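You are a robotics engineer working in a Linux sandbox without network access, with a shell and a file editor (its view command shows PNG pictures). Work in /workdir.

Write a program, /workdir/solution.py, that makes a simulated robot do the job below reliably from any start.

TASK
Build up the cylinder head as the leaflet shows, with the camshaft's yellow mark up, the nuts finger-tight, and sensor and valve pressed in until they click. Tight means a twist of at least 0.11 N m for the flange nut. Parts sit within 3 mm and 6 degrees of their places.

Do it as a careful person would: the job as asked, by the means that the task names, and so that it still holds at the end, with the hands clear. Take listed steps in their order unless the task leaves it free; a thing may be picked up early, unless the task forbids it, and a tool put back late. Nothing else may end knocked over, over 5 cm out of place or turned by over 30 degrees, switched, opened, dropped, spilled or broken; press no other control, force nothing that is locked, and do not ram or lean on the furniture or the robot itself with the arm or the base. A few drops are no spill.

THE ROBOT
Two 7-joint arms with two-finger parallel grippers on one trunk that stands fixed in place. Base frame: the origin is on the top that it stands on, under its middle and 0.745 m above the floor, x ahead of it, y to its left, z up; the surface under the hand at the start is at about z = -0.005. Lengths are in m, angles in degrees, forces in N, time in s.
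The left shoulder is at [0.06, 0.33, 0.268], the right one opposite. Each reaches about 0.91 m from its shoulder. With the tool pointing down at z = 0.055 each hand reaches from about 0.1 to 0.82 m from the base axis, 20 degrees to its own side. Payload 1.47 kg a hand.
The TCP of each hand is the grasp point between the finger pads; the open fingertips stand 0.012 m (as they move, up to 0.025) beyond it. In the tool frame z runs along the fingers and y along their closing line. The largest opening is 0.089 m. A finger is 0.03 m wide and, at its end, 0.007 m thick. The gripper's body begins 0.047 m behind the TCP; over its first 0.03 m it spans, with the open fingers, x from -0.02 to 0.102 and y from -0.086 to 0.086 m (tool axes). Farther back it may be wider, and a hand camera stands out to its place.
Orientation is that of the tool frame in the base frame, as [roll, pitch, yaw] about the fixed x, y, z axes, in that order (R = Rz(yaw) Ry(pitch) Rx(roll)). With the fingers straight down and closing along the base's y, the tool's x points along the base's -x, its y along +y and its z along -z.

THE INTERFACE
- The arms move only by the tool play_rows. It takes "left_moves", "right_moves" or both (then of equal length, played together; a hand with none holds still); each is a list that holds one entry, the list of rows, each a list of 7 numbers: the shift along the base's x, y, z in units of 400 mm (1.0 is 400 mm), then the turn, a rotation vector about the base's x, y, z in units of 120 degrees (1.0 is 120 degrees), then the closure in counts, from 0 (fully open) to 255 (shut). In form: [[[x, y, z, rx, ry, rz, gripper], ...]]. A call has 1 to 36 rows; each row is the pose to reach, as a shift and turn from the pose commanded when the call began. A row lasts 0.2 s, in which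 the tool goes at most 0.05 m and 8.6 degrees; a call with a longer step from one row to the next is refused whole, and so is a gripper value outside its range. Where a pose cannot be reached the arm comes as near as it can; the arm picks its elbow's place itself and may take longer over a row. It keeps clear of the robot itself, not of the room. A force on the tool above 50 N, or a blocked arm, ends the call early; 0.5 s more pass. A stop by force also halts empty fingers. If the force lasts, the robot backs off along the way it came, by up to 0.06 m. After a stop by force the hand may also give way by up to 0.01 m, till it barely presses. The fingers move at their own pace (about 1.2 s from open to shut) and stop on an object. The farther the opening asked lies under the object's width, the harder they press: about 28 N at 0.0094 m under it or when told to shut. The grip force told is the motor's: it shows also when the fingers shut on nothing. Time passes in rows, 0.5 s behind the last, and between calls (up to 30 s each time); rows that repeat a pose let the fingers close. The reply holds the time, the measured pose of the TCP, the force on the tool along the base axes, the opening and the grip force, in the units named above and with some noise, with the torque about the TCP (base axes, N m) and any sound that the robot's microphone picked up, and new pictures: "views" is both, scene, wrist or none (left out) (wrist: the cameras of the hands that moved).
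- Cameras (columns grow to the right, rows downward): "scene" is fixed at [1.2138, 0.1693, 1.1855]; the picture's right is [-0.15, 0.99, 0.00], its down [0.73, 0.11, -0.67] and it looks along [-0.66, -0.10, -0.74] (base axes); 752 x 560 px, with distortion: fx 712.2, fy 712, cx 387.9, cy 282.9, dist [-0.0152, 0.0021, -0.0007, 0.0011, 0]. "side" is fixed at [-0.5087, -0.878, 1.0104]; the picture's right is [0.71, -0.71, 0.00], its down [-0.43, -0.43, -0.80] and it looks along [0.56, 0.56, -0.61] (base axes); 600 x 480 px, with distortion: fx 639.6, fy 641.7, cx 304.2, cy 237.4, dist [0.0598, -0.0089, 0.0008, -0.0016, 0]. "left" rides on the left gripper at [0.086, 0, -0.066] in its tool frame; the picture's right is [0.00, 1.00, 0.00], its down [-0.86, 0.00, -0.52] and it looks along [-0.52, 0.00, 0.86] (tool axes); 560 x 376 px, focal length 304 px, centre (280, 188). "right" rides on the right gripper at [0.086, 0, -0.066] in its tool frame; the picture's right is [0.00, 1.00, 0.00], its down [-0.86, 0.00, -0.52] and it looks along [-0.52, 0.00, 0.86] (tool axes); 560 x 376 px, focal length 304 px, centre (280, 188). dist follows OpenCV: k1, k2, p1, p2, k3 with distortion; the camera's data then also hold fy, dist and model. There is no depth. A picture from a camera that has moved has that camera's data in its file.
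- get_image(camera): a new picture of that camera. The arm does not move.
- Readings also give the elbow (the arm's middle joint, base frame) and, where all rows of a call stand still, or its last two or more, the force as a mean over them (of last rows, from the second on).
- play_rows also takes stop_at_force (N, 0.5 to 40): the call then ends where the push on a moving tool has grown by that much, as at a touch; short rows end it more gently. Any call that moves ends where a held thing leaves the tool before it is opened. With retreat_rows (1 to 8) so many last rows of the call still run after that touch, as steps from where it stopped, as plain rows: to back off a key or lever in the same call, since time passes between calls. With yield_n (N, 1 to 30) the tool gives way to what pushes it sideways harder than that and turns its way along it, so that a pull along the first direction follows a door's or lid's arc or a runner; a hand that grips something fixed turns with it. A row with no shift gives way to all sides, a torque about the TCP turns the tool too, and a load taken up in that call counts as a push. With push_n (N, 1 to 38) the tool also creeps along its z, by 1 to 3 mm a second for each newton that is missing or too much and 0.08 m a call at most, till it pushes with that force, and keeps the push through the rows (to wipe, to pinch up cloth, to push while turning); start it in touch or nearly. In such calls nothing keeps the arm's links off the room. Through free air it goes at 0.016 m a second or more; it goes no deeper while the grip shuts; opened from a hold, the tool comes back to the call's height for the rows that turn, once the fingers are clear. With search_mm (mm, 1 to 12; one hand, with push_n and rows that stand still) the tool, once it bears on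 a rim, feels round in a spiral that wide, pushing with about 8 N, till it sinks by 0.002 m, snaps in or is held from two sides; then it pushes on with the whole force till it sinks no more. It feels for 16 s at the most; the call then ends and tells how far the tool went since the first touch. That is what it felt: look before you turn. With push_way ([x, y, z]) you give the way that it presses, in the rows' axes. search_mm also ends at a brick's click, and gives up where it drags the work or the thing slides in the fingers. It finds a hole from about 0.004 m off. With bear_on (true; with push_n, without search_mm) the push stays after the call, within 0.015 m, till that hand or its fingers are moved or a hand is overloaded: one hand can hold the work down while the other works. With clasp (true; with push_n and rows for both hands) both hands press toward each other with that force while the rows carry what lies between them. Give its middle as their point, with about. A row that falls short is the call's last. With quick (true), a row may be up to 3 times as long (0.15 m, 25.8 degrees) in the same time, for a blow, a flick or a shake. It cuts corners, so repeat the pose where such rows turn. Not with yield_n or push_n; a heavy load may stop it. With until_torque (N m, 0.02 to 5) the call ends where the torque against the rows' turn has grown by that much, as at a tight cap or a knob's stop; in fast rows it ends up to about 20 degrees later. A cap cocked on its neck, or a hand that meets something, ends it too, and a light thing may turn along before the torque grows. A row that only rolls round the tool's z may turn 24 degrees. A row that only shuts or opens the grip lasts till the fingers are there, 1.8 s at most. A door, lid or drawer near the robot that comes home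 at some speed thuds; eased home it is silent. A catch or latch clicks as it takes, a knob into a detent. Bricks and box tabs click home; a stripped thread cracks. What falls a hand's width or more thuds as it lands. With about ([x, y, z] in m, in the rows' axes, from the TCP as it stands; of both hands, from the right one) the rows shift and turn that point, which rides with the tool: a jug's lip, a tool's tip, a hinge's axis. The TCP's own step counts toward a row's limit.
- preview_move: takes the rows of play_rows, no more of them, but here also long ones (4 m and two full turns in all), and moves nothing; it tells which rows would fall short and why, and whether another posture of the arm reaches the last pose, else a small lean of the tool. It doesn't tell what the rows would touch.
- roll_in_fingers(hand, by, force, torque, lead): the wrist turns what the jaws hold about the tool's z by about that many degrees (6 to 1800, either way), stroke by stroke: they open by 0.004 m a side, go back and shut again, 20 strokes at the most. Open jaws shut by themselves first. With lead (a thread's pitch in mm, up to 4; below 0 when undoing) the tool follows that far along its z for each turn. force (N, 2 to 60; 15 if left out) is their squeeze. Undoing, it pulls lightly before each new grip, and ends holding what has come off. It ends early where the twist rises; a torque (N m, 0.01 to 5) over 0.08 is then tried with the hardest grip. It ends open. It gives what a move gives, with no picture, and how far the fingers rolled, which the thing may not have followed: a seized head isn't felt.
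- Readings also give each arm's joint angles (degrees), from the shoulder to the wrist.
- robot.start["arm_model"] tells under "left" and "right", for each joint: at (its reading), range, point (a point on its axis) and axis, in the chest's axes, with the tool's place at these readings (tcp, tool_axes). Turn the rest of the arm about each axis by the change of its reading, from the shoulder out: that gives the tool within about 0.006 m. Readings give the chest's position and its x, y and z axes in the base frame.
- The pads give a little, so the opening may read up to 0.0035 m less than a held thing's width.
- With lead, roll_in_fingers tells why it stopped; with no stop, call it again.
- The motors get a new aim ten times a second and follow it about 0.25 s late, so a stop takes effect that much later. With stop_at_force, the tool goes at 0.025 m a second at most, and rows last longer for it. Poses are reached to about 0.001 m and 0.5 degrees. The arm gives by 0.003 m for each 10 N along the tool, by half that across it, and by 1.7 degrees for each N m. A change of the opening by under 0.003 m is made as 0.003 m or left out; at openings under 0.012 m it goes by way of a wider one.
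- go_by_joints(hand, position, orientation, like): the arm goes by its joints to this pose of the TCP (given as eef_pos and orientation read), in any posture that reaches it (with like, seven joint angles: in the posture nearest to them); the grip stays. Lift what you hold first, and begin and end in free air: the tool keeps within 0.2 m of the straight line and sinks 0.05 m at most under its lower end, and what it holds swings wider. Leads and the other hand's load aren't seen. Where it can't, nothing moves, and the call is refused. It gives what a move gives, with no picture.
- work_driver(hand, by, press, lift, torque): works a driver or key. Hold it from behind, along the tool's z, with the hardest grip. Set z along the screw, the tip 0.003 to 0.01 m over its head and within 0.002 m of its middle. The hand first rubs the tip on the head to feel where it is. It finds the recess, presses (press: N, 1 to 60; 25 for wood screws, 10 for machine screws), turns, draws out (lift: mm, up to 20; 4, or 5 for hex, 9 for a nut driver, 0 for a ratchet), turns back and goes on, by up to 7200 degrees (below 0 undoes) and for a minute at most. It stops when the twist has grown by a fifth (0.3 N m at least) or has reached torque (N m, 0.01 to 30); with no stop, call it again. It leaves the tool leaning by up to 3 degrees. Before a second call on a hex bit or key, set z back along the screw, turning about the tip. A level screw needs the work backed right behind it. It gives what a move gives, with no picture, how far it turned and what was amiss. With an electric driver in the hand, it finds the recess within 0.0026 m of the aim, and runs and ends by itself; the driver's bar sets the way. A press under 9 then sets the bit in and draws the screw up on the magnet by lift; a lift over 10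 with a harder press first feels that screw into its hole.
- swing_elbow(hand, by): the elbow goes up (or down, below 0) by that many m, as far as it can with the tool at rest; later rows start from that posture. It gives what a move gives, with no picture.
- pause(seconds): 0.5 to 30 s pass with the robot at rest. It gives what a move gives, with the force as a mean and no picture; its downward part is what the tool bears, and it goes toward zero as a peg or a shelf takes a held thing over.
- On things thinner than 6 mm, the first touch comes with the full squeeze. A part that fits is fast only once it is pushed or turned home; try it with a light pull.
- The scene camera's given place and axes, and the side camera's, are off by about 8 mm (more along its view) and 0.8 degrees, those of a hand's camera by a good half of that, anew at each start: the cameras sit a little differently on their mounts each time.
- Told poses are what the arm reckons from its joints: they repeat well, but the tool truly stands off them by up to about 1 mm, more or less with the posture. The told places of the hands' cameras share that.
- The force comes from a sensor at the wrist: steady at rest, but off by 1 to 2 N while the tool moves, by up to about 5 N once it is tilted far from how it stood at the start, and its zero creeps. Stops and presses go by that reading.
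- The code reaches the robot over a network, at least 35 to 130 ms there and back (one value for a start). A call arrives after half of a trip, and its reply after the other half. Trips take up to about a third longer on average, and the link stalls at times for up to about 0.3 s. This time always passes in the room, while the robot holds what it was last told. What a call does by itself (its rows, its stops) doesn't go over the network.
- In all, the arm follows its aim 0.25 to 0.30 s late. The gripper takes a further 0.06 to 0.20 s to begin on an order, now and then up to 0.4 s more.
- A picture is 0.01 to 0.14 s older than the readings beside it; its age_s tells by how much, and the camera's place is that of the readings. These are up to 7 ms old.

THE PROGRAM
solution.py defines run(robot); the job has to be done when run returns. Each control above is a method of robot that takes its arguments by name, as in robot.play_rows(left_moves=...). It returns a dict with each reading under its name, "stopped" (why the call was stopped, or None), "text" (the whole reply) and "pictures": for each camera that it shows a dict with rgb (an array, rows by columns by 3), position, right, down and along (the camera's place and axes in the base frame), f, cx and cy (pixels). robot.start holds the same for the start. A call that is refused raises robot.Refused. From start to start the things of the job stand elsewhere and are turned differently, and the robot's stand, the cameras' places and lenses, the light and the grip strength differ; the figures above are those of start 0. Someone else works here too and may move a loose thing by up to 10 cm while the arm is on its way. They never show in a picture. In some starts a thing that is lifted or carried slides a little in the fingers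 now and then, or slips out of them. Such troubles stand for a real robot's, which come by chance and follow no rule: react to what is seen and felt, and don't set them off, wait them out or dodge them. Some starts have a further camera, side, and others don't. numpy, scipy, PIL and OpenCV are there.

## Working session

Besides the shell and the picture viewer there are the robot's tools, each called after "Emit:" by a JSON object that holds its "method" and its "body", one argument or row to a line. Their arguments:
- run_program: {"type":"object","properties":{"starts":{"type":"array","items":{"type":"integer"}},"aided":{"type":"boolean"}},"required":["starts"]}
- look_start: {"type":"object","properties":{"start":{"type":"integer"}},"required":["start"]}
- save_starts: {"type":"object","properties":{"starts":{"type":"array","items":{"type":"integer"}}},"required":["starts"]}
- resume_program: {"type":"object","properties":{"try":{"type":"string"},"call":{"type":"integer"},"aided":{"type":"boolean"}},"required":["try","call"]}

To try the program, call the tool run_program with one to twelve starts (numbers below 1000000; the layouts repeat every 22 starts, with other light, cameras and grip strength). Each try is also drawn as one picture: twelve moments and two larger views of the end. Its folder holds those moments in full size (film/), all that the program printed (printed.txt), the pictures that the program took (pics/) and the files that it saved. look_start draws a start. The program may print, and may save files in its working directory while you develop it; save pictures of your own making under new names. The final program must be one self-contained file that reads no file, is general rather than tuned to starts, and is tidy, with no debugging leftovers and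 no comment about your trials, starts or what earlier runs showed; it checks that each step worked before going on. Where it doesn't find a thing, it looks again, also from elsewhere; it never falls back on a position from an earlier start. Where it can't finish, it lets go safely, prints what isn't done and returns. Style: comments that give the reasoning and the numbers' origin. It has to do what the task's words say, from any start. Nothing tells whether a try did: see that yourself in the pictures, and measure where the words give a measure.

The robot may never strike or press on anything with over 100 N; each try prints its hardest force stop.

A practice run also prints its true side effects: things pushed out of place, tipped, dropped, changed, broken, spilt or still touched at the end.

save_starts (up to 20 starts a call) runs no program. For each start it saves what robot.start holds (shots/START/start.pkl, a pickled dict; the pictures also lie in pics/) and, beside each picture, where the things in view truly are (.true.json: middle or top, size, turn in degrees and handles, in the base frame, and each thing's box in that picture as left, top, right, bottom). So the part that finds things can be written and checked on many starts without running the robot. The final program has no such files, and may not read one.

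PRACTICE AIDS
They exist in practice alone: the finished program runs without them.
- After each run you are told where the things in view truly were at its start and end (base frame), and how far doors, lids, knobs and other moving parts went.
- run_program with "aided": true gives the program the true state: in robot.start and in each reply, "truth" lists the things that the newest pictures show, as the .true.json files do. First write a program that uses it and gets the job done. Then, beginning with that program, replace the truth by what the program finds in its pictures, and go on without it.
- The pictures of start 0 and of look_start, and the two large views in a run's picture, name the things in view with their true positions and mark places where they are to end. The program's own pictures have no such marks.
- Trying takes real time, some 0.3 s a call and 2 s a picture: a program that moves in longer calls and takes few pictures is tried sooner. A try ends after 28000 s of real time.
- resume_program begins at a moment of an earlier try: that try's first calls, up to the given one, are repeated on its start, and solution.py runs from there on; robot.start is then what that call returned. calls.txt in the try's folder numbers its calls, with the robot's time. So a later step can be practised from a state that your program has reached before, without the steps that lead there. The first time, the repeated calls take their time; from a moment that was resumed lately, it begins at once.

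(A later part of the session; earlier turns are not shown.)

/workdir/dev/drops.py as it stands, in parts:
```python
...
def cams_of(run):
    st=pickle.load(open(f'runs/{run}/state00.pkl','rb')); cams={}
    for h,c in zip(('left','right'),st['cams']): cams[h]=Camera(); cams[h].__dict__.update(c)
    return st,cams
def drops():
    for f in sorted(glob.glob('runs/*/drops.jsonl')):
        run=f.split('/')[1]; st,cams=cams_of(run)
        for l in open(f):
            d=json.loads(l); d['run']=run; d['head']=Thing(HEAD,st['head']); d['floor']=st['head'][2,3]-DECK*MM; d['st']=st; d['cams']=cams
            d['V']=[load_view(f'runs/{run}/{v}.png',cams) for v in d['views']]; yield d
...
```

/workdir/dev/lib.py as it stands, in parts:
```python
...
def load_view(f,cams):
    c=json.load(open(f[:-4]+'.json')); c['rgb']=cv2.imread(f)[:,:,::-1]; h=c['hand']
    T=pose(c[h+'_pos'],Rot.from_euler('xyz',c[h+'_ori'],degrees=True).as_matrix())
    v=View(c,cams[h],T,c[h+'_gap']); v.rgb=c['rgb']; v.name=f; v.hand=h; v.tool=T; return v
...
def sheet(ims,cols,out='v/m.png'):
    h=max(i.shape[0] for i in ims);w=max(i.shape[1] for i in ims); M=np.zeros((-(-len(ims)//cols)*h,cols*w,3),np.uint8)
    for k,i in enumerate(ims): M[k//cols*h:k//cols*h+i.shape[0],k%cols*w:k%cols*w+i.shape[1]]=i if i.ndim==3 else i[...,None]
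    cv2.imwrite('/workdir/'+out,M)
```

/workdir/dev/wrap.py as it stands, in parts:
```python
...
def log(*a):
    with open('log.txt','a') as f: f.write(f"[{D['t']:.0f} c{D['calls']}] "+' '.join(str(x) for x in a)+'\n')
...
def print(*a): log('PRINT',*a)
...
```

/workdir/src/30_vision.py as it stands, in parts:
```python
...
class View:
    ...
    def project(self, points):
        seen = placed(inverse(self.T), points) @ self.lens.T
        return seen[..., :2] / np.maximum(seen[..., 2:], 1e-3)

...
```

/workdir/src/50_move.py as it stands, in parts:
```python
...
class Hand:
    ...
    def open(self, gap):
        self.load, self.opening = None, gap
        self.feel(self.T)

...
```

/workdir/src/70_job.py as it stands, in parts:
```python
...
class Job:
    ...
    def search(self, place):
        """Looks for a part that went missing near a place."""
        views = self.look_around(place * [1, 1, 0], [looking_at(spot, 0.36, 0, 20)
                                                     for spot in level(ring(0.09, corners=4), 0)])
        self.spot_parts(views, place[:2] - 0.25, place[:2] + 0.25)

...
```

```bash
cd /workdir; cat > dev/t19.py <<'E'
exec(open('dev/drops.py').read())
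ims=[]
def views(run,n):
    st,cams=cams_of(run); return [load_view(f'runs/{run}/v{k:03d}.png',cams) for k in range(n,n+4)]
for run,pat,p in (('037_start38','2482 .*INSPECT',(.315,.285,.002)),('037_start22',r'\[(19[5-9]\d|20\d\d) .*INSPECT.*share 0.[4-9]',None)):
    l=next(x for x in open(f'runs/{run}/log.txt') if re.search(pat,x)); print(l[:120])
    p=p or np.array(eval(re.search(r' 4 (\[.*?\])',l)[1]))/1e3
    for v in views(run,int(re.search(r' v(\d+) ',l)[1])):
        u=v.project(np.array(p)); ims.append(cv2.getRectSubPix(np.ascontiguousarray(v.rgb[:,:,::-1]),(260,220),(float(u[0]),float(u[1]))))
sheet(ims,4)
E
timeout 100 python dev/t19.py
```

```text
[2482 c1139]    INSPECT valve v169 4 [314.2, 277.8, 1.5] tilt 90 true share 0.27 moved [-1.3, 3.6, 0.0] 97.5 deg 

[1988 c977]    INSPECT flange nut v151 4 [439.7, -182.6, 1.2] tilt 180 true share 0.59 moved [0.1, 0.4, 0.0] 4.2 deg 
```

View /workdir/v/m.png

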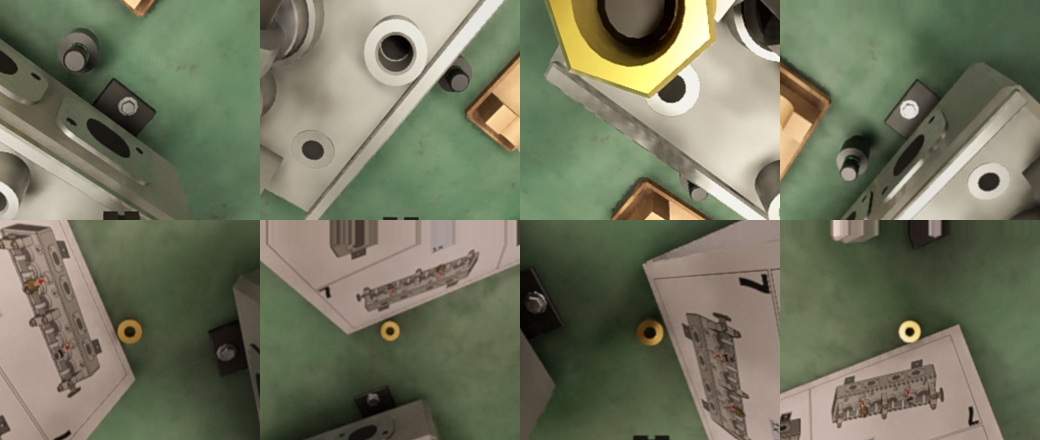

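```bash
cd /workdir && cat /tmp/all.txt | tail -40 && wc -l src/*.py
```

```text
  170 src/10_basics.py
  189 src/20_shapes.py
  158 src/25_hand.py
  166 src/30_vision.py
   79 src/35_fit.py
  118 src/40_find.py
  131 src/45_parts.py
  250 src/50_move.py
  125 src/60_grasps.py
  545 src/70_job.py
 1931 total
```

```bash
cd /workdir && cat src/70_job.py
```

```text
# ---------------------------------------------------------------------------- the job

# The leaflet's steps: each kind of part, and where its origin comes to lie in the head's frame.
LEAFLET = ([(INLET, (0, y, 12.5)) for y in INLET_BORES]
           + [(EXHAUST, (0, y, 12.5)) for y in EXHAUST_BORES]
           + [(CAMSHAFT, (0, 0, 41.5))]
           + [(CAP, (0, y, 55)) for y in BEARINGS]
           + [(NUT, (x, y, 74)) for x, y in STUDS]
           + [(VALVE, (*VALVE_BOSS, 29.1)), (SENSOR, (*SENSOR_BOSS, 34.3))])
# How far above its place a part meets the rim or stud, and how far it is at most once past it.
ENTRY = {INLET: (14.5, 7), EXHAUST: (14.5, 7), CAMSHAFT: (15, 3.5), CAP: (36, 6), NUT: (10, 9.2),
         SENSOR: (17.4, 15), VALVE: (18, 15.5)}


class Job:
    """The bench as far as it is known, and the work on it."""

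    def __init__(self, robot):
        left, right = self.hands = Hand(robot, 'left'), Hand(robot, 'right')
        left.other, right.other = right, left
        self.at_work = None
        self.head, self.seats, self.loose, self.fitted = None, [], [], []
        self.mistaken, self.barred, self.picked_at = [], [], None
        # Until the bench has been seen, anything up to the height of a bottle may stand anywhere.
        self.room = Room(0, np.full(BENCH.shape, 0.27))
        self.chance = np.random.default_rng(0)
        self.setbacks = 0

    # ---- what is where

    @property
    def floor(self):
        return self.head.at[2] - DECK * MM

    def things(self, without=None):
        return [thing for thing in (self.head, FEET, *self.loose, *self.fitted) if thing is not without]

    def map_room(self, without=None):
        """room has all that may be in the way; firm leaves out low clutter, whose outline is vague."""
        things = self.things(without)
        if self.missing()[CAMSHAFT] and not any(hand.load for hand in self.hands):
            # A camshaft that has gone missing may lie across the head and stick out from it.
            things.append(Thing(Shape([(box(250, 350), 0, 125)]), self.head.T))
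        self.room = Room(self.floor, self.floor + self.clutter, things)
        self.firm = Room(self.floor, self.floor + self.clutter * self.tall, things)

    def missing(self):
        return (Counter(seat.shape for seat in self.seats)
                - Counter(part.shape for part in self.loose + self.fitted))

    def use(self, hand):
        if self.at_work is hand.other:
            self.park(hand.other)
        self.at_work = hand

    def park(self, hand):
        """Pointing back over the aisle, an arm turns its shoulder's bulge away from the work."""
        hand.travel(hand.outstretched(155 * hand.arm.outward, 0.38), self.room)
        hand.resting, self.at_work = hand.joints, None

    def tour(self, hand, poses):
        """Pictures from those of the poses that the hand can get to."""
        self.use(hand)
        hand.open(0)
        views = []
        for T in poses:
            with contextlib.suppress(Failed):
                hand.travel(T, self.room)
                views.append(hand.look())
        return views

    def overview(self, hand):
        """Round the arm's own foot, then straight down on its half of the bench."""
        side, foot = hand.arm.outward, hand.arm.shoulder * [1, 1, 0]
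        spots = np.array([(12, 6, 0), (24, 8, 0), (58, 10, 0), (38, 33, 0), (62, 33, 0), (58, 56, 0),
                          (34, 56, 0)]) * [0.01, 0.01 * side, 0]
        return self.tour(hand, [looking_at(foot + placed(spin(UP, yaw), 0.09 * X), 0.47, yaw, 0)
                                for yaw in side * np.array([80, 15, -45])]
                         + [looking_at(spot, 0.46, heading(spot - foot), 31) for spot in spots])

    def round_the_head(self, hand):
        """Down along the head's walls, then at its deck from unlike angles, to calibrate on."""
        side = hand.arm.outward
        return self.tour(hand, [
            self.head.T @ looking_at((x, side * y, -0.01), 0.21, side * yaw, tilt)
            for x, y, yaw, tilt in ((0.06, 0.09, 0, 10), (0, 0.17, 80, 5), (-0.06, 0.09, -170, 10),
                                    (0, 0.09, -90, 0), (0, 0.09, -20, -15), (0, 0.09, 50, 55))])

    def survey(self):
        """Looks over the whole bench for the parts that are still to be fitted."""
        views = [view for hand in self.hands for view in self.overview(hand)]
        if not self.seats:
            for hand in self.hands:
                hand.camera.mount = np.zeros(6)
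            head = find_head(views)
            if calibrate(views, head).total() < 12:
                raise Failed('the cylinder head was not found')
            self.head = head
            self.map_clutter(views)
        views += [view for hand in self.hands[::-1] for view in self.round_the_head(hand)]
        if not self.seats:
            holes = calibrate(views, head)
            if min(holes[hand.camera] for hand in self.hands) < 10:
                raise Failed("the hands' cameras do not agree on where the head is")
            lying = spin(UP, 180) @ spin(X, 90)
            self.seats = [Thing(kind, head.T @ pose(np.multiply(place, MM))
                                @ (lying if kind is CAMSHAFT else pose())) for kind, place in LEAFLET]
        self.map_clutter(views)
        self.spot_parts(views, (-0.04, -0.74), (0.78, 0.78))

    def map_clutter(self, views):
        learn_colours(views, self.head)
        self.clutter, self.bench = carve(views, self.head, self.floor)
        self.clutter[grown(BENCH.cover([c for part in self.fitted for c in part.clouds()]), 10)] = 0
        for part in self.loose:
            self.single_out(part)
        # Glossy things lose up to 10 mm of their outline to the bench that they mirror.
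        high = self.clutter * (self.clutter > 0.09)
        self.clutter = np.maximum(self.clutter, cv2.dilate(high, disc(4)))
        self.tall = grown(high > 0, 12)
        self.map_room()

    def single_out(self, part):
        """Takes a part out of the clutter, since its shape is known."""
        self.clutter[grown(BENCH.cover(part.clouds()), 5) & (self.clutter < 0.09)] = 0

    def guesses(self, views, low, high):
        """Evidence and pose for missing parts on the bench or the deck, the most promising first."""
        fixtures, wanted = [self.head, STAND, *self.fitted], self.missing()
        # A part may lie across the head's rails, which are only 5 mm high.
        deck, *others = [cloud for thing in self.things() for cloud in thing.clouds()
                         if cloud[:, 2].max() > self.floor + 0.006]
        deck, taken = BENCH.cover([deck]), BENCH.cover(others)
        levels = [(self.floor, deck | ~self.bench | (self.tall & (self.clutter > 0.045)))]
        guesses = []
        for z, off_level in levels + [(self.head.at[2], ~deck)] * (self.picked_at is not None):
            if wanted[CAMSHAFT]:
                guesses += [(100 * share, shaft) for share, shaft in
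                            guess_camshaft(views, Grid(cell=0.003), z, fixtures) if share > 0.35]
            guesses += guess_parts(wanted, views, Grid(low, high), z, fixtures, taken | off_level)
        guesses.sort(key=lambda guess: -guess[0] / 3**sum(map(guess[1].is_like, self.mistaken)))
        return [guess for guess in guesses if guess[0] > 0.05]

    def spot_parts(self, views, low, high):
        """Adds to the loose parts those missing ones that the views show.

        What lies in an unusual way, or is sought after a setback, has to stand a close look.
        """
        found, rejected = np.zeros(BENCH.shape, bool), []
        for evidence, guess in self.guesses(views, low, high):
            if (not self.missing()[guess.shape] or found[BENCH.cover(guess.clouds())].mean() > 0.25
                    or any(map(guess.is_like, rejected))):
                continue
            part = copy.copy(guess)
            evident = part.shape is CAMSHAFT or (evidence > 0.7 and lies_right(part) and not self.setbacks)
            if evident or (len(rejected) < 4 and self.inspect(part)):
                self.loose.append(part)
                self.single_out(part)
                found |= BENCH.cover(part.clouds())
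            elif len(rejected) < 4:
                rejected.append(guess)
        self.mistaken += rejected
        self.map_room()

    def look_around(self, place, poses):
        """Pictures of a place, three if they can be had. Near a column, the hand leans in from outside."""
        def remoteness(hand):
            return length(hand.arm.shoulder - place) - 0.1 * (hand is self.at_work)

        self.map_room()
        away = min(((place - hand.arm.shoulder * share)[:2] for hand in self.hands for share in (0, 1)),
                   key=length)
        views = []
        for hand, lean in itertools.product(sorted(self.hands, key=remoteness), (0, 20, 35)):
            if len(views) < 3:
                views += self.tour(hand, pose(place) @ spin(UP, heading(away)) @ spin(Y, lean) @ poses)
        return views

    def inspect(self, part):
        """Looks at a part from all round to learn how it lies; returns whether it is there at all."""
        views = self.look_around(part.at, [looking_at((0, 0, 0), 0.17, yaw, 0) @ pose(-0.015 * X)
                                           for yaw in (-135, -45, 45, 135)])
        return bool(views) and recognise(part, views, self.things(part), thorough=True) > 0.3

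    def search(self, place):
        """Looks for a part that went missing near a place."""
        views = self.look_around(place * [1, 1, 0], [looking_at(spot, 0.36, 0, 20)
                                                     for spot in level(ring(0.09, corners=4), 0)])
        self.spot_parts(views, place[:2] - 0.25, place[:2] + 0.25)

    # ---- choosing how to reach

    def crowding(self, option):
        """The cost of how near the hand comes to things; infinite where it would meet one."""
        shell = skin(round(option.opening, 3), 0.004)
        points = placed(option.T, shell)
        # Only the fingers may come really close.
        firm = self.firm.from_things(points) - 0.003 * (shell[:, 2] < -0.02)
        barred = any(length((T - option.T)[:3, 3]) < 0.015 and abs(T[:, 1] @ option.T[:, 1]) > 0.93
                     for T in self.barred)
        if barred or firm.min() < 0.5 * MM or points[:, 2].min() < self.floor + 1.5 * MM:
            return np.inf
        return (3 * np.maximum(1 - firm / 0.006, 0)
                + np.maximum(1 - self.room.from_things(points) / 0.004, 0)).sum()

    def choices(self, options, hands, part=None, load=None):
        """Yields the hands and options that will do, best first, weighing no more than it must.

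        The options take up a part, or bring a load, or are for the empty hand.
        After a setback, chance is mixed in, so that the same choice is not made over and over.
        """
        def costs(hand, option):
            far = max(length((option.T[:3, 3] - hand.arm.shoulder)[:2]) - 0.5, 0)
            yield (option.cost + 300 * far + 25 * (hand.other is self.at_work)
                   + self.chance.uniform(0, 40 * self.setbacks))
            yield self.crowding(option)
            hand = hand.holding(part.seen_from(option.T) if part else load)
            yield hand.posture(option.T, self.room)[1]
            yield np.inf if hand.stance(option.T, self.room) is None else 0

        queue = [(0, number, costs(*choice), choice)
                 for number, choice in enumerate(itertools.product(hands, options))]
        while queue and queue[0][0] < np.inf:
            cost, number, rest, choice = heapq.heappop(queue)
            more = next(rest, None)
            if more is None:
                yield choice
            else:
                heapq.heappush(queue, (cost + more, number, rest, choice))

    def way_into(self, seat, hand, load, width):
        """The best tool pose that has a load in its seat, or None."""
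        turns = np.arange(-180, 180, 180 if seat.shape is CAP else 15)
        tools = [seat.T @ spin(UP, angle) @ inverse(load.T) for angle in turns]
        # Where the hand cannot lean enough to get the mark up, it gets it as near as it can.
        options = [Option(T, width + 0.007, 20 * abs(angle) * (seat.shape is CAMSHAFT))
                   for T, angle in zip(tools, turns) if abs(T[2, 1]) < 0.75 and T[2, 2] < 0]
        return next((option.T for _, option in self.choices(options, [hand], load=load)), None)

    def way_to_fit(self, parts, seat):
        """A part, hand and grasp that get a part straight into the seat, or None."""
        for part in parts:
            self.map_room(without=part)
            for hand, grasp in itertools.islice(self.choices(fitting_grasps(part), self.hands, part), 12):
                if self.way_into(seat, hand, part.seen_from(grasp.T), grasp.width) is not None:
                    return part, hand, grasp
        return None

    def free_spots(self, hand, seat):
        """Places on the bench with room around them, in easy reach and near the seat, best first."""
        spots = np.mgrid[0.19:0.6:0.04, -0.56:0.57:0.04, 0:1].reshape(3, -1).T + self.floor * UP
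        spots = spots[~grown(~self.bench, 35)[BENCH.index(spots)]]
        own, other = (length((spots - each.arm.shoulder)[:, :2]) for each in (hand, hand.other))
        costs = (100 * length(spots - seat.at) - 3000 * self.room.from_things(spots)
                 + 200 * abs(own - 0.4) + 1000 * np.maximum(0.3 - np.minimum(own, other), 0))
        return spots[costs.argsort()]

    def ways_down(self, part, hand, grasp, seat, turn_over):
        """Yields tool poses that lay a part down on a free spot, once it is held by a grasp."""
        opening, load, tools = grasp.width + 0.012, part.seen_from(grasp.T), []
        held = placed(load.T, part.shape.corners[::5])
        for lie in ways_to_lie(part, grasp.T, turn_over):
            T = lie @ inverse(load.T)
            # Where the fingers reach the bench first, the part falls the last few mm.
            fall = max(0.002 - placed(T, skin(round(opening, 3), 0.004))[:, 2].min(), 0)
            if fall < (0.012 if part.shape is NUT else 0.005):
                tools += [spin(UP, yaw) @ raised(T, fall) for yaw in range(0, 360, 30)]
        for spot in self.free_spots(hand, seat) if tools else ():
            options = [Option(T, opening) for T in pose(spot) @ np.array(tools)
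                       if self.room.from_things(placed(T, held)).min() > 0.02
                       and self.bench[BENCH.index(placed(T, held))].all()
                       and distance_to(placed(T, held), *TRUNK).min() > 0.09]
            for _, option in itertools.islice(self.choices(options, [hand], load=load), 3):
                yield option.T

    # ---- handling

    def hover(self, hand, T):
        """Brings the hand over a pose, in the posture that it will need down there."""
        self.map_room()
        self.use(hand)
        if length((hand.T - T)[:2, 3]) > 0.003 or degrees_apart(hand.T, T) > 3:
            hand.travel(raised(T, HOVER), self.room, hand.stance(T, self.room))

    def reach_down(self, hand, T):
        if hand.lower(T, 0.005) > 0.002:
            hand.move(raised(hand.T, HOVER))
            raise Failed('something is in the way of the hand')
        hand.move(T)

    def pick(self, part, hand, grasp):
        """Looks at a part from close by, grips it as it then lies, and lifts it."""
        hand.open(grasp.opening)
        self.hover(hand, grasp.T)
        self.reach_down(hand, raised(grasp.T, HOVER))
        grip = inverse(part.T) @ grasp.T
        if recognise(part, [hand.look()], self.things(part)) < (0.28 if self.setbacks else 0.36):
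            self.forget(part, f'the {part.shape.name} is not where it was seen')
        T = part.T @ grip
        self.map_room(without=part)
        if degrees_apart(T, grasp.T) > 45 or self.crowding(grasp._replace(T=T)) == np.inf:
            raise Failed(f'the {part.shape.name} lies otherwise than it seemed')
        hand.move(raised(T, HOVER))
        # Should the fingers come down on something, this grasp is not tried again.
        self.barred.append(T)
        self.reach_down(hand, T)
        self.barred.pop()
        hand.open(0)
        if part.shape is CAMSHAFT and grasp.width > 0.03:
            self.square_up(hand, T, part)
        if not -0.003 < hand.gap - grasp.width < (0.002 if is_round(part) else 0.005):
            self.let_go(hand, grasp.opening)
            self.forget(part, f'the fingers did not meet the {part.shape.name} as expected')
        self.loose.remove(part)
        hand.load, self.picked_at = Thing(part.shape, inverse(grip)), hand.T
        hand.move(raised(hand.T, 0.04), 0.012)
        self.check_load(hand)

    def forget(self, part, why):
        self.loose.remove(part)
        self.mistaken.append(part)
        raise Lost(why, part.at)

    def square_up(self, hand, T, shaft):
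        """Rolls the grip about the camshaft until both lobes bear.

        The jaws then close to 30.4 mm; each degree off, to either side, adds 0.18 mm.
        """
        angle, way = 0, 1
        for _ in range(5):
            gap = hand.gap
            if not 0.03055 < gap < 0.035:
                break
            angle += way * min((gap - 0.0303) / (0.18 * MM), 7)
            hand.open(0.038)
            hand.move(shaft.T @ spin(UP, angle) @ inverse(shaft.T) @ T)
            hand.open(0)
            way *= 1 if hand.gap < gap else -1

    def check_load(self, hand):
        """A slide of 3 mm is made up for by feel, and so is a turn that moves the ends by as much."""
        part, (x, y, z) = hand.held, hand.T[:3, :3].T
        twists = np.r_[np.c_[[3 * x, y, 3 * z], np.zeros((3, 3))] * MM,
                       freedom(turns=[(y, 2 if part.shape is CAMSHAFT else 5)])]
        if fit(part, [hand.look()], twists)[0] < 0.33:
            raise Failed(f'the {part.shape.name} has shifted in the fingers')

    def let_go(self, hand, opening):
        hand.open(opening)
        hand.move(raised(hand.T, HOVER), 0.015)

    def lay_down(self, hand, T):
        self.hover(hand, T)
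        hand.lower(raised(T, 0.006), 0.005)
        if hand.lower(T, 0.002) > 0.015:
            hand.move(raised(hand.T, HOVER))
            raise Failed('the place to lay the part down is not free')
        part = Thing(hand.load.shape, T @ hand.load.T)
        self.loose.insert(0, part)
        self.let_go(hand, hand.gap + 0.008)
        if part.shape is not CAMSHAFT:
            height = placed(part.T, part.shape.corners)[:, 2].min() - self.floor
            part.T = raised(part.T, -height * (height < 0.015))
            if not self.inspect(part):
                self.forget(part, f'the {part.shape.name} did not stay where it was laid')

    def shift(self, parts, seat):
        """Moves one of the parts to where it can be taken better, turning it over if need be."""
        for turn_over, part in itertools.product((True, False), parts):
            if turn_over and lies_right(part):
                continue
            self.map_room(without=part)
            options = handling_grasps(part, heading(self.head.T[:, 0]), self.chance)
            for hand, grasp in self.choices(options, self.hands, part):
                best = None
                for T in itertools.islice(self.ways_down(part, hand, grasp, seat, turn_over), 24):
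                    good = self.way_to_fit([Thing(part.shape, T @ inverse(grasp.T) @ part.T)], seat)
                    best = T if good or best is None else best
                    if good:
                        break
                if best is not None:
                    self.pick(part, hand, grasp)
                    return self.lay_down(hand, best)
        raise Failed(f'no {seat.shape.name} can be gripped')

    def fetch(self, seat):
        """Takes a part for the seat in hand, and returns that hand."""
        if not any(part.shape is seat.shape for part in self.loose):
            self.survey()
        for _ in range(5):
            parts = [part for part in self.loose if part.shape is seat.shape]
            if not parts:
                raise Failed(f'no {seat.shape.name} was found')
            way = self.way_to_fit(parts, seat)
            if way:
                self.pick(*way)
                return way[1]
            self.shift(parts, seat)
        raise Failed(f'the {seat.shape.name} would not lie as it must')

    # ---- fitting

    def bring(self, seat, hand):
        """Takes the load to its seat and lowers it past the rim or onto the stud."""
        T = self.way_into(seat, hand, hand.load, hand.gap)
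        if T is None:
            raise Failed('the place cannot be reached with this grip')
        self.hover(hand, T)
        self.check_load(hand)
        rim, past = np.multiply(ENTRY[seat.shape], MM)
        self.reach_down(hand, raised(T, rim + 0.007))
        if hand.lower(raised(T, -0.002), 0.002) - 0.002 > past:
            felt = hand.feel(hand.T, push_n=7, search_mm=4, push_way=[0, 0, -1])
            # A nut sinks too little to tell by its height, but the stud's tip holds it all round.
            if (hand.T - T)[2, 3] > past + 0.002 * (seat.shape is NUT and 'two sides' in felt):
                hand.move(raised(hand.T, HOVER), 0.015)
                raise Failed(f'the {seat.shape.name} did not go in')
        return T

    def tighten(self, hand, T):
        """Centres a nut on the stud's tip and leans on it with 2 N so that it catches; then runs it down."""
        hand.move(raised(hand.T, 0.002))
        hand.press(4, 0.006)
        hand.feel(raised(hand.T, -0.0007))
        hand.load, touched = None, hand.T
        for _ in range(7):
            # M8 has a lead of 1.25 mm; the torque is well over the 0.11 N m that is asked.
            hand.call('roll_in_fingers', hand=hand.side, by=1000, lead=1.25, torque=0.2)
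            tight = 'rose to the torque' in hand.reply['text']
            if tight or hand.gap < 0.012 or (hand.T - T)[2, 3] < -0.003:
                break
        # From the stud's tip to the cap it is 8 mm.
        seated = tight and (touched - hand.T)[2, 3] > 0.005
        self.let_go(hand, hand.gap)
        if not seated:
            raise Lost('the nut did not run down tight', T[:3, 3])

    def click_home(self, seat):
        """Presses on a plug's top with shut fingers: in the grip it would slide before it clicks."""
        top = seat.at + seat.shape.corners[:, 2].max() * UP
        options = [Option(pose(top) @ pointing_down(yaw, tilt) @ pose(-fingertip(0) * UP), 0, 9 * abs(tilt))
                   for yaw in range(0, 360, 15) for tilt in (0, 8, -8)]
        self.map_room(without=seat)
        hand, option = next(self.choices(options, self.hands), (None, None))
        if not hand:
            raise Failed(f'the top of the {seat.shape.name} cannot be reached')
        hand.open(0)
        self.hover(hand, option.T)
        self.reach_down(hand, raised(option.T, 0.020))
        hand.lower(raised(option.T, -0.005), 0.002)
        # A push fit takes up to 35 N. Until it clicks, it stands 3 mm proud.
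        clicked = hand.press(41, (hand.T - option.T)[2, 3] + 0.005)
        above = (hand.T - option.T)[2, 3]
        hand.move(raised(hand.T, HOVER))
        if above < -0.004:
            self.fitted.remove(seat)
            raise Lost(f'the {seat.shape.name} is not in its boss', seat.at)
        if not clicked and above > 0.0015:
            raise Failed(f'the {seat.shape.name} did not click')

    def check_camshaft(self, seat):
        """Looks at the sprocket's inner face, where the yellow mark runs from the shaft to the teeth."""
        poses = [self.head.T @ looking_at((0, 0.17, 0.05), 0.16, yaw, -5) for yaw in (-90, -60, -120)]
        views = next(filter(None, (self.tour(self.hands[0], [T]) for T in poses)), None)
        if not views:
            raise Failed('the yellow mark cannot be looked at')
        shaft, angles = Thing(CAMSHAFT, seat.T), np.arange(-60, 61)
        share = fit(shaft, views, freedom(0.005), self.things(seat))[0]
        face = placed(shaft.T @ spin(UP, angles), np.array([(0, r, 194) for r in range(19, 24)]) * MM)
        yellow = (views[0].sample(views[0].project(face)) - views[0].camera.grey)[..., 2].mean(1) > 0.5
        off = np.median(angles[yellow]) if yellow.any() else 0
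        if share < 0.36 or length(shaft.at - seat.at) > 0.003 or not yellow.any() or abs(off) > 5:
            self.fitted.remove(seat)
            self.loose.append(Thing(CAMSHAFT, shaft.T @ spin(UP, off)))
            raise Failed('the camshaft does not lie in its bearings with the mark up')

    def put_back(self):
        """Lays down what a failed attempt has left in a hand, so that it is gripped afresh."""
        for hand in self.hands:
            if hand.load:
                self.map_room()
                part, grasp = Thing(hand.load.shape, self.picked_at @ hand.load.T), self.picked_at
                spots = self.ways_down(part, hand, Option(grasp, 0, 0, hand.gap), part, False)
                unmoved = length((hand.T - grasp)[:2, 3]) < 0.003 and self.setbacks < 6
                self.lay_down(hand, grasp if unmoved else next(spots, grasp))

    def install(self, seat):
        self.put_back()
        clicked = False
        if seat not in self.fitted:
            hand = self.fetch(seat)
            T = self.bring(seat, hand)
            if seat.shape is NUT:
                self.tighten(hand, T)
            else:
                # A plug stands by itself only once its sealing ring is in; the grip holds 25 N.
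                clicked = hand.press(*((24, (hand.T - T)[2, 3] - 0.003) if seat.shape in PLUGS else (2, 0.002)))
                self.let_go(hand, hand.gap + 0.007)
            self.fitted.append(seat)
            self.map_room()
        if seat.shape in PLUGS and not clicked:
            self.click_home(seat)
        elif seat.shape is CAMSHAFT:
            self.check_camshaft(seat)

    def persist(self, step, *arguments, attempts=16):
        """Tries a step until it works; returns whether it did."""
        lost, self.barred = None, []
        for self.setbacks in range(attempts):
            try:
                if lost is not None:
                    self.search(lost)
                step(*arguments)
                return True
            except (Failed, self.hands[0].robot.Refused) as trouble:
                print(f'Setback: {trouble.args[0]}.')
                lost = trouble.args[1] if isinstance(trouble, Lost) else None
        return False

    def begin(self):
        for hand in self.hands:
            self.park(hand)
        self.survey()

    def finish(self):
        """Leaves the hands empty and clear. A load that has no way back is set down where it is."""
        for hand in self.hands:
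            if hand.load and self.setbacks > 6:
                hand.lower(raised(hand.T, self.floor - hand.held.at[2]), 0.005)
                self.let_go(hand, hand.gap + 0.008)
        self.put_back()
        if self.at_work:
            self.park(self.at_work)


def run(robot):
    job, done = Job(robot), 0
    if job.persist(job.begin, attempts=3):
        # A later step would cover up an earlier one, so the work ends at the first that fails.
        while done < len(LEAFLET) and job.persist(job.install, job.seats[done]):
            done += 1
    job.persist(job.finish)
    left = Counter(kind.name for kind, _ in LEAFLET[done:])
    print('Not done: ' + ', '.join(f'{count} x {name}' for name, count in left.items()) if left
          else 'The cylinder head is built up.')
```

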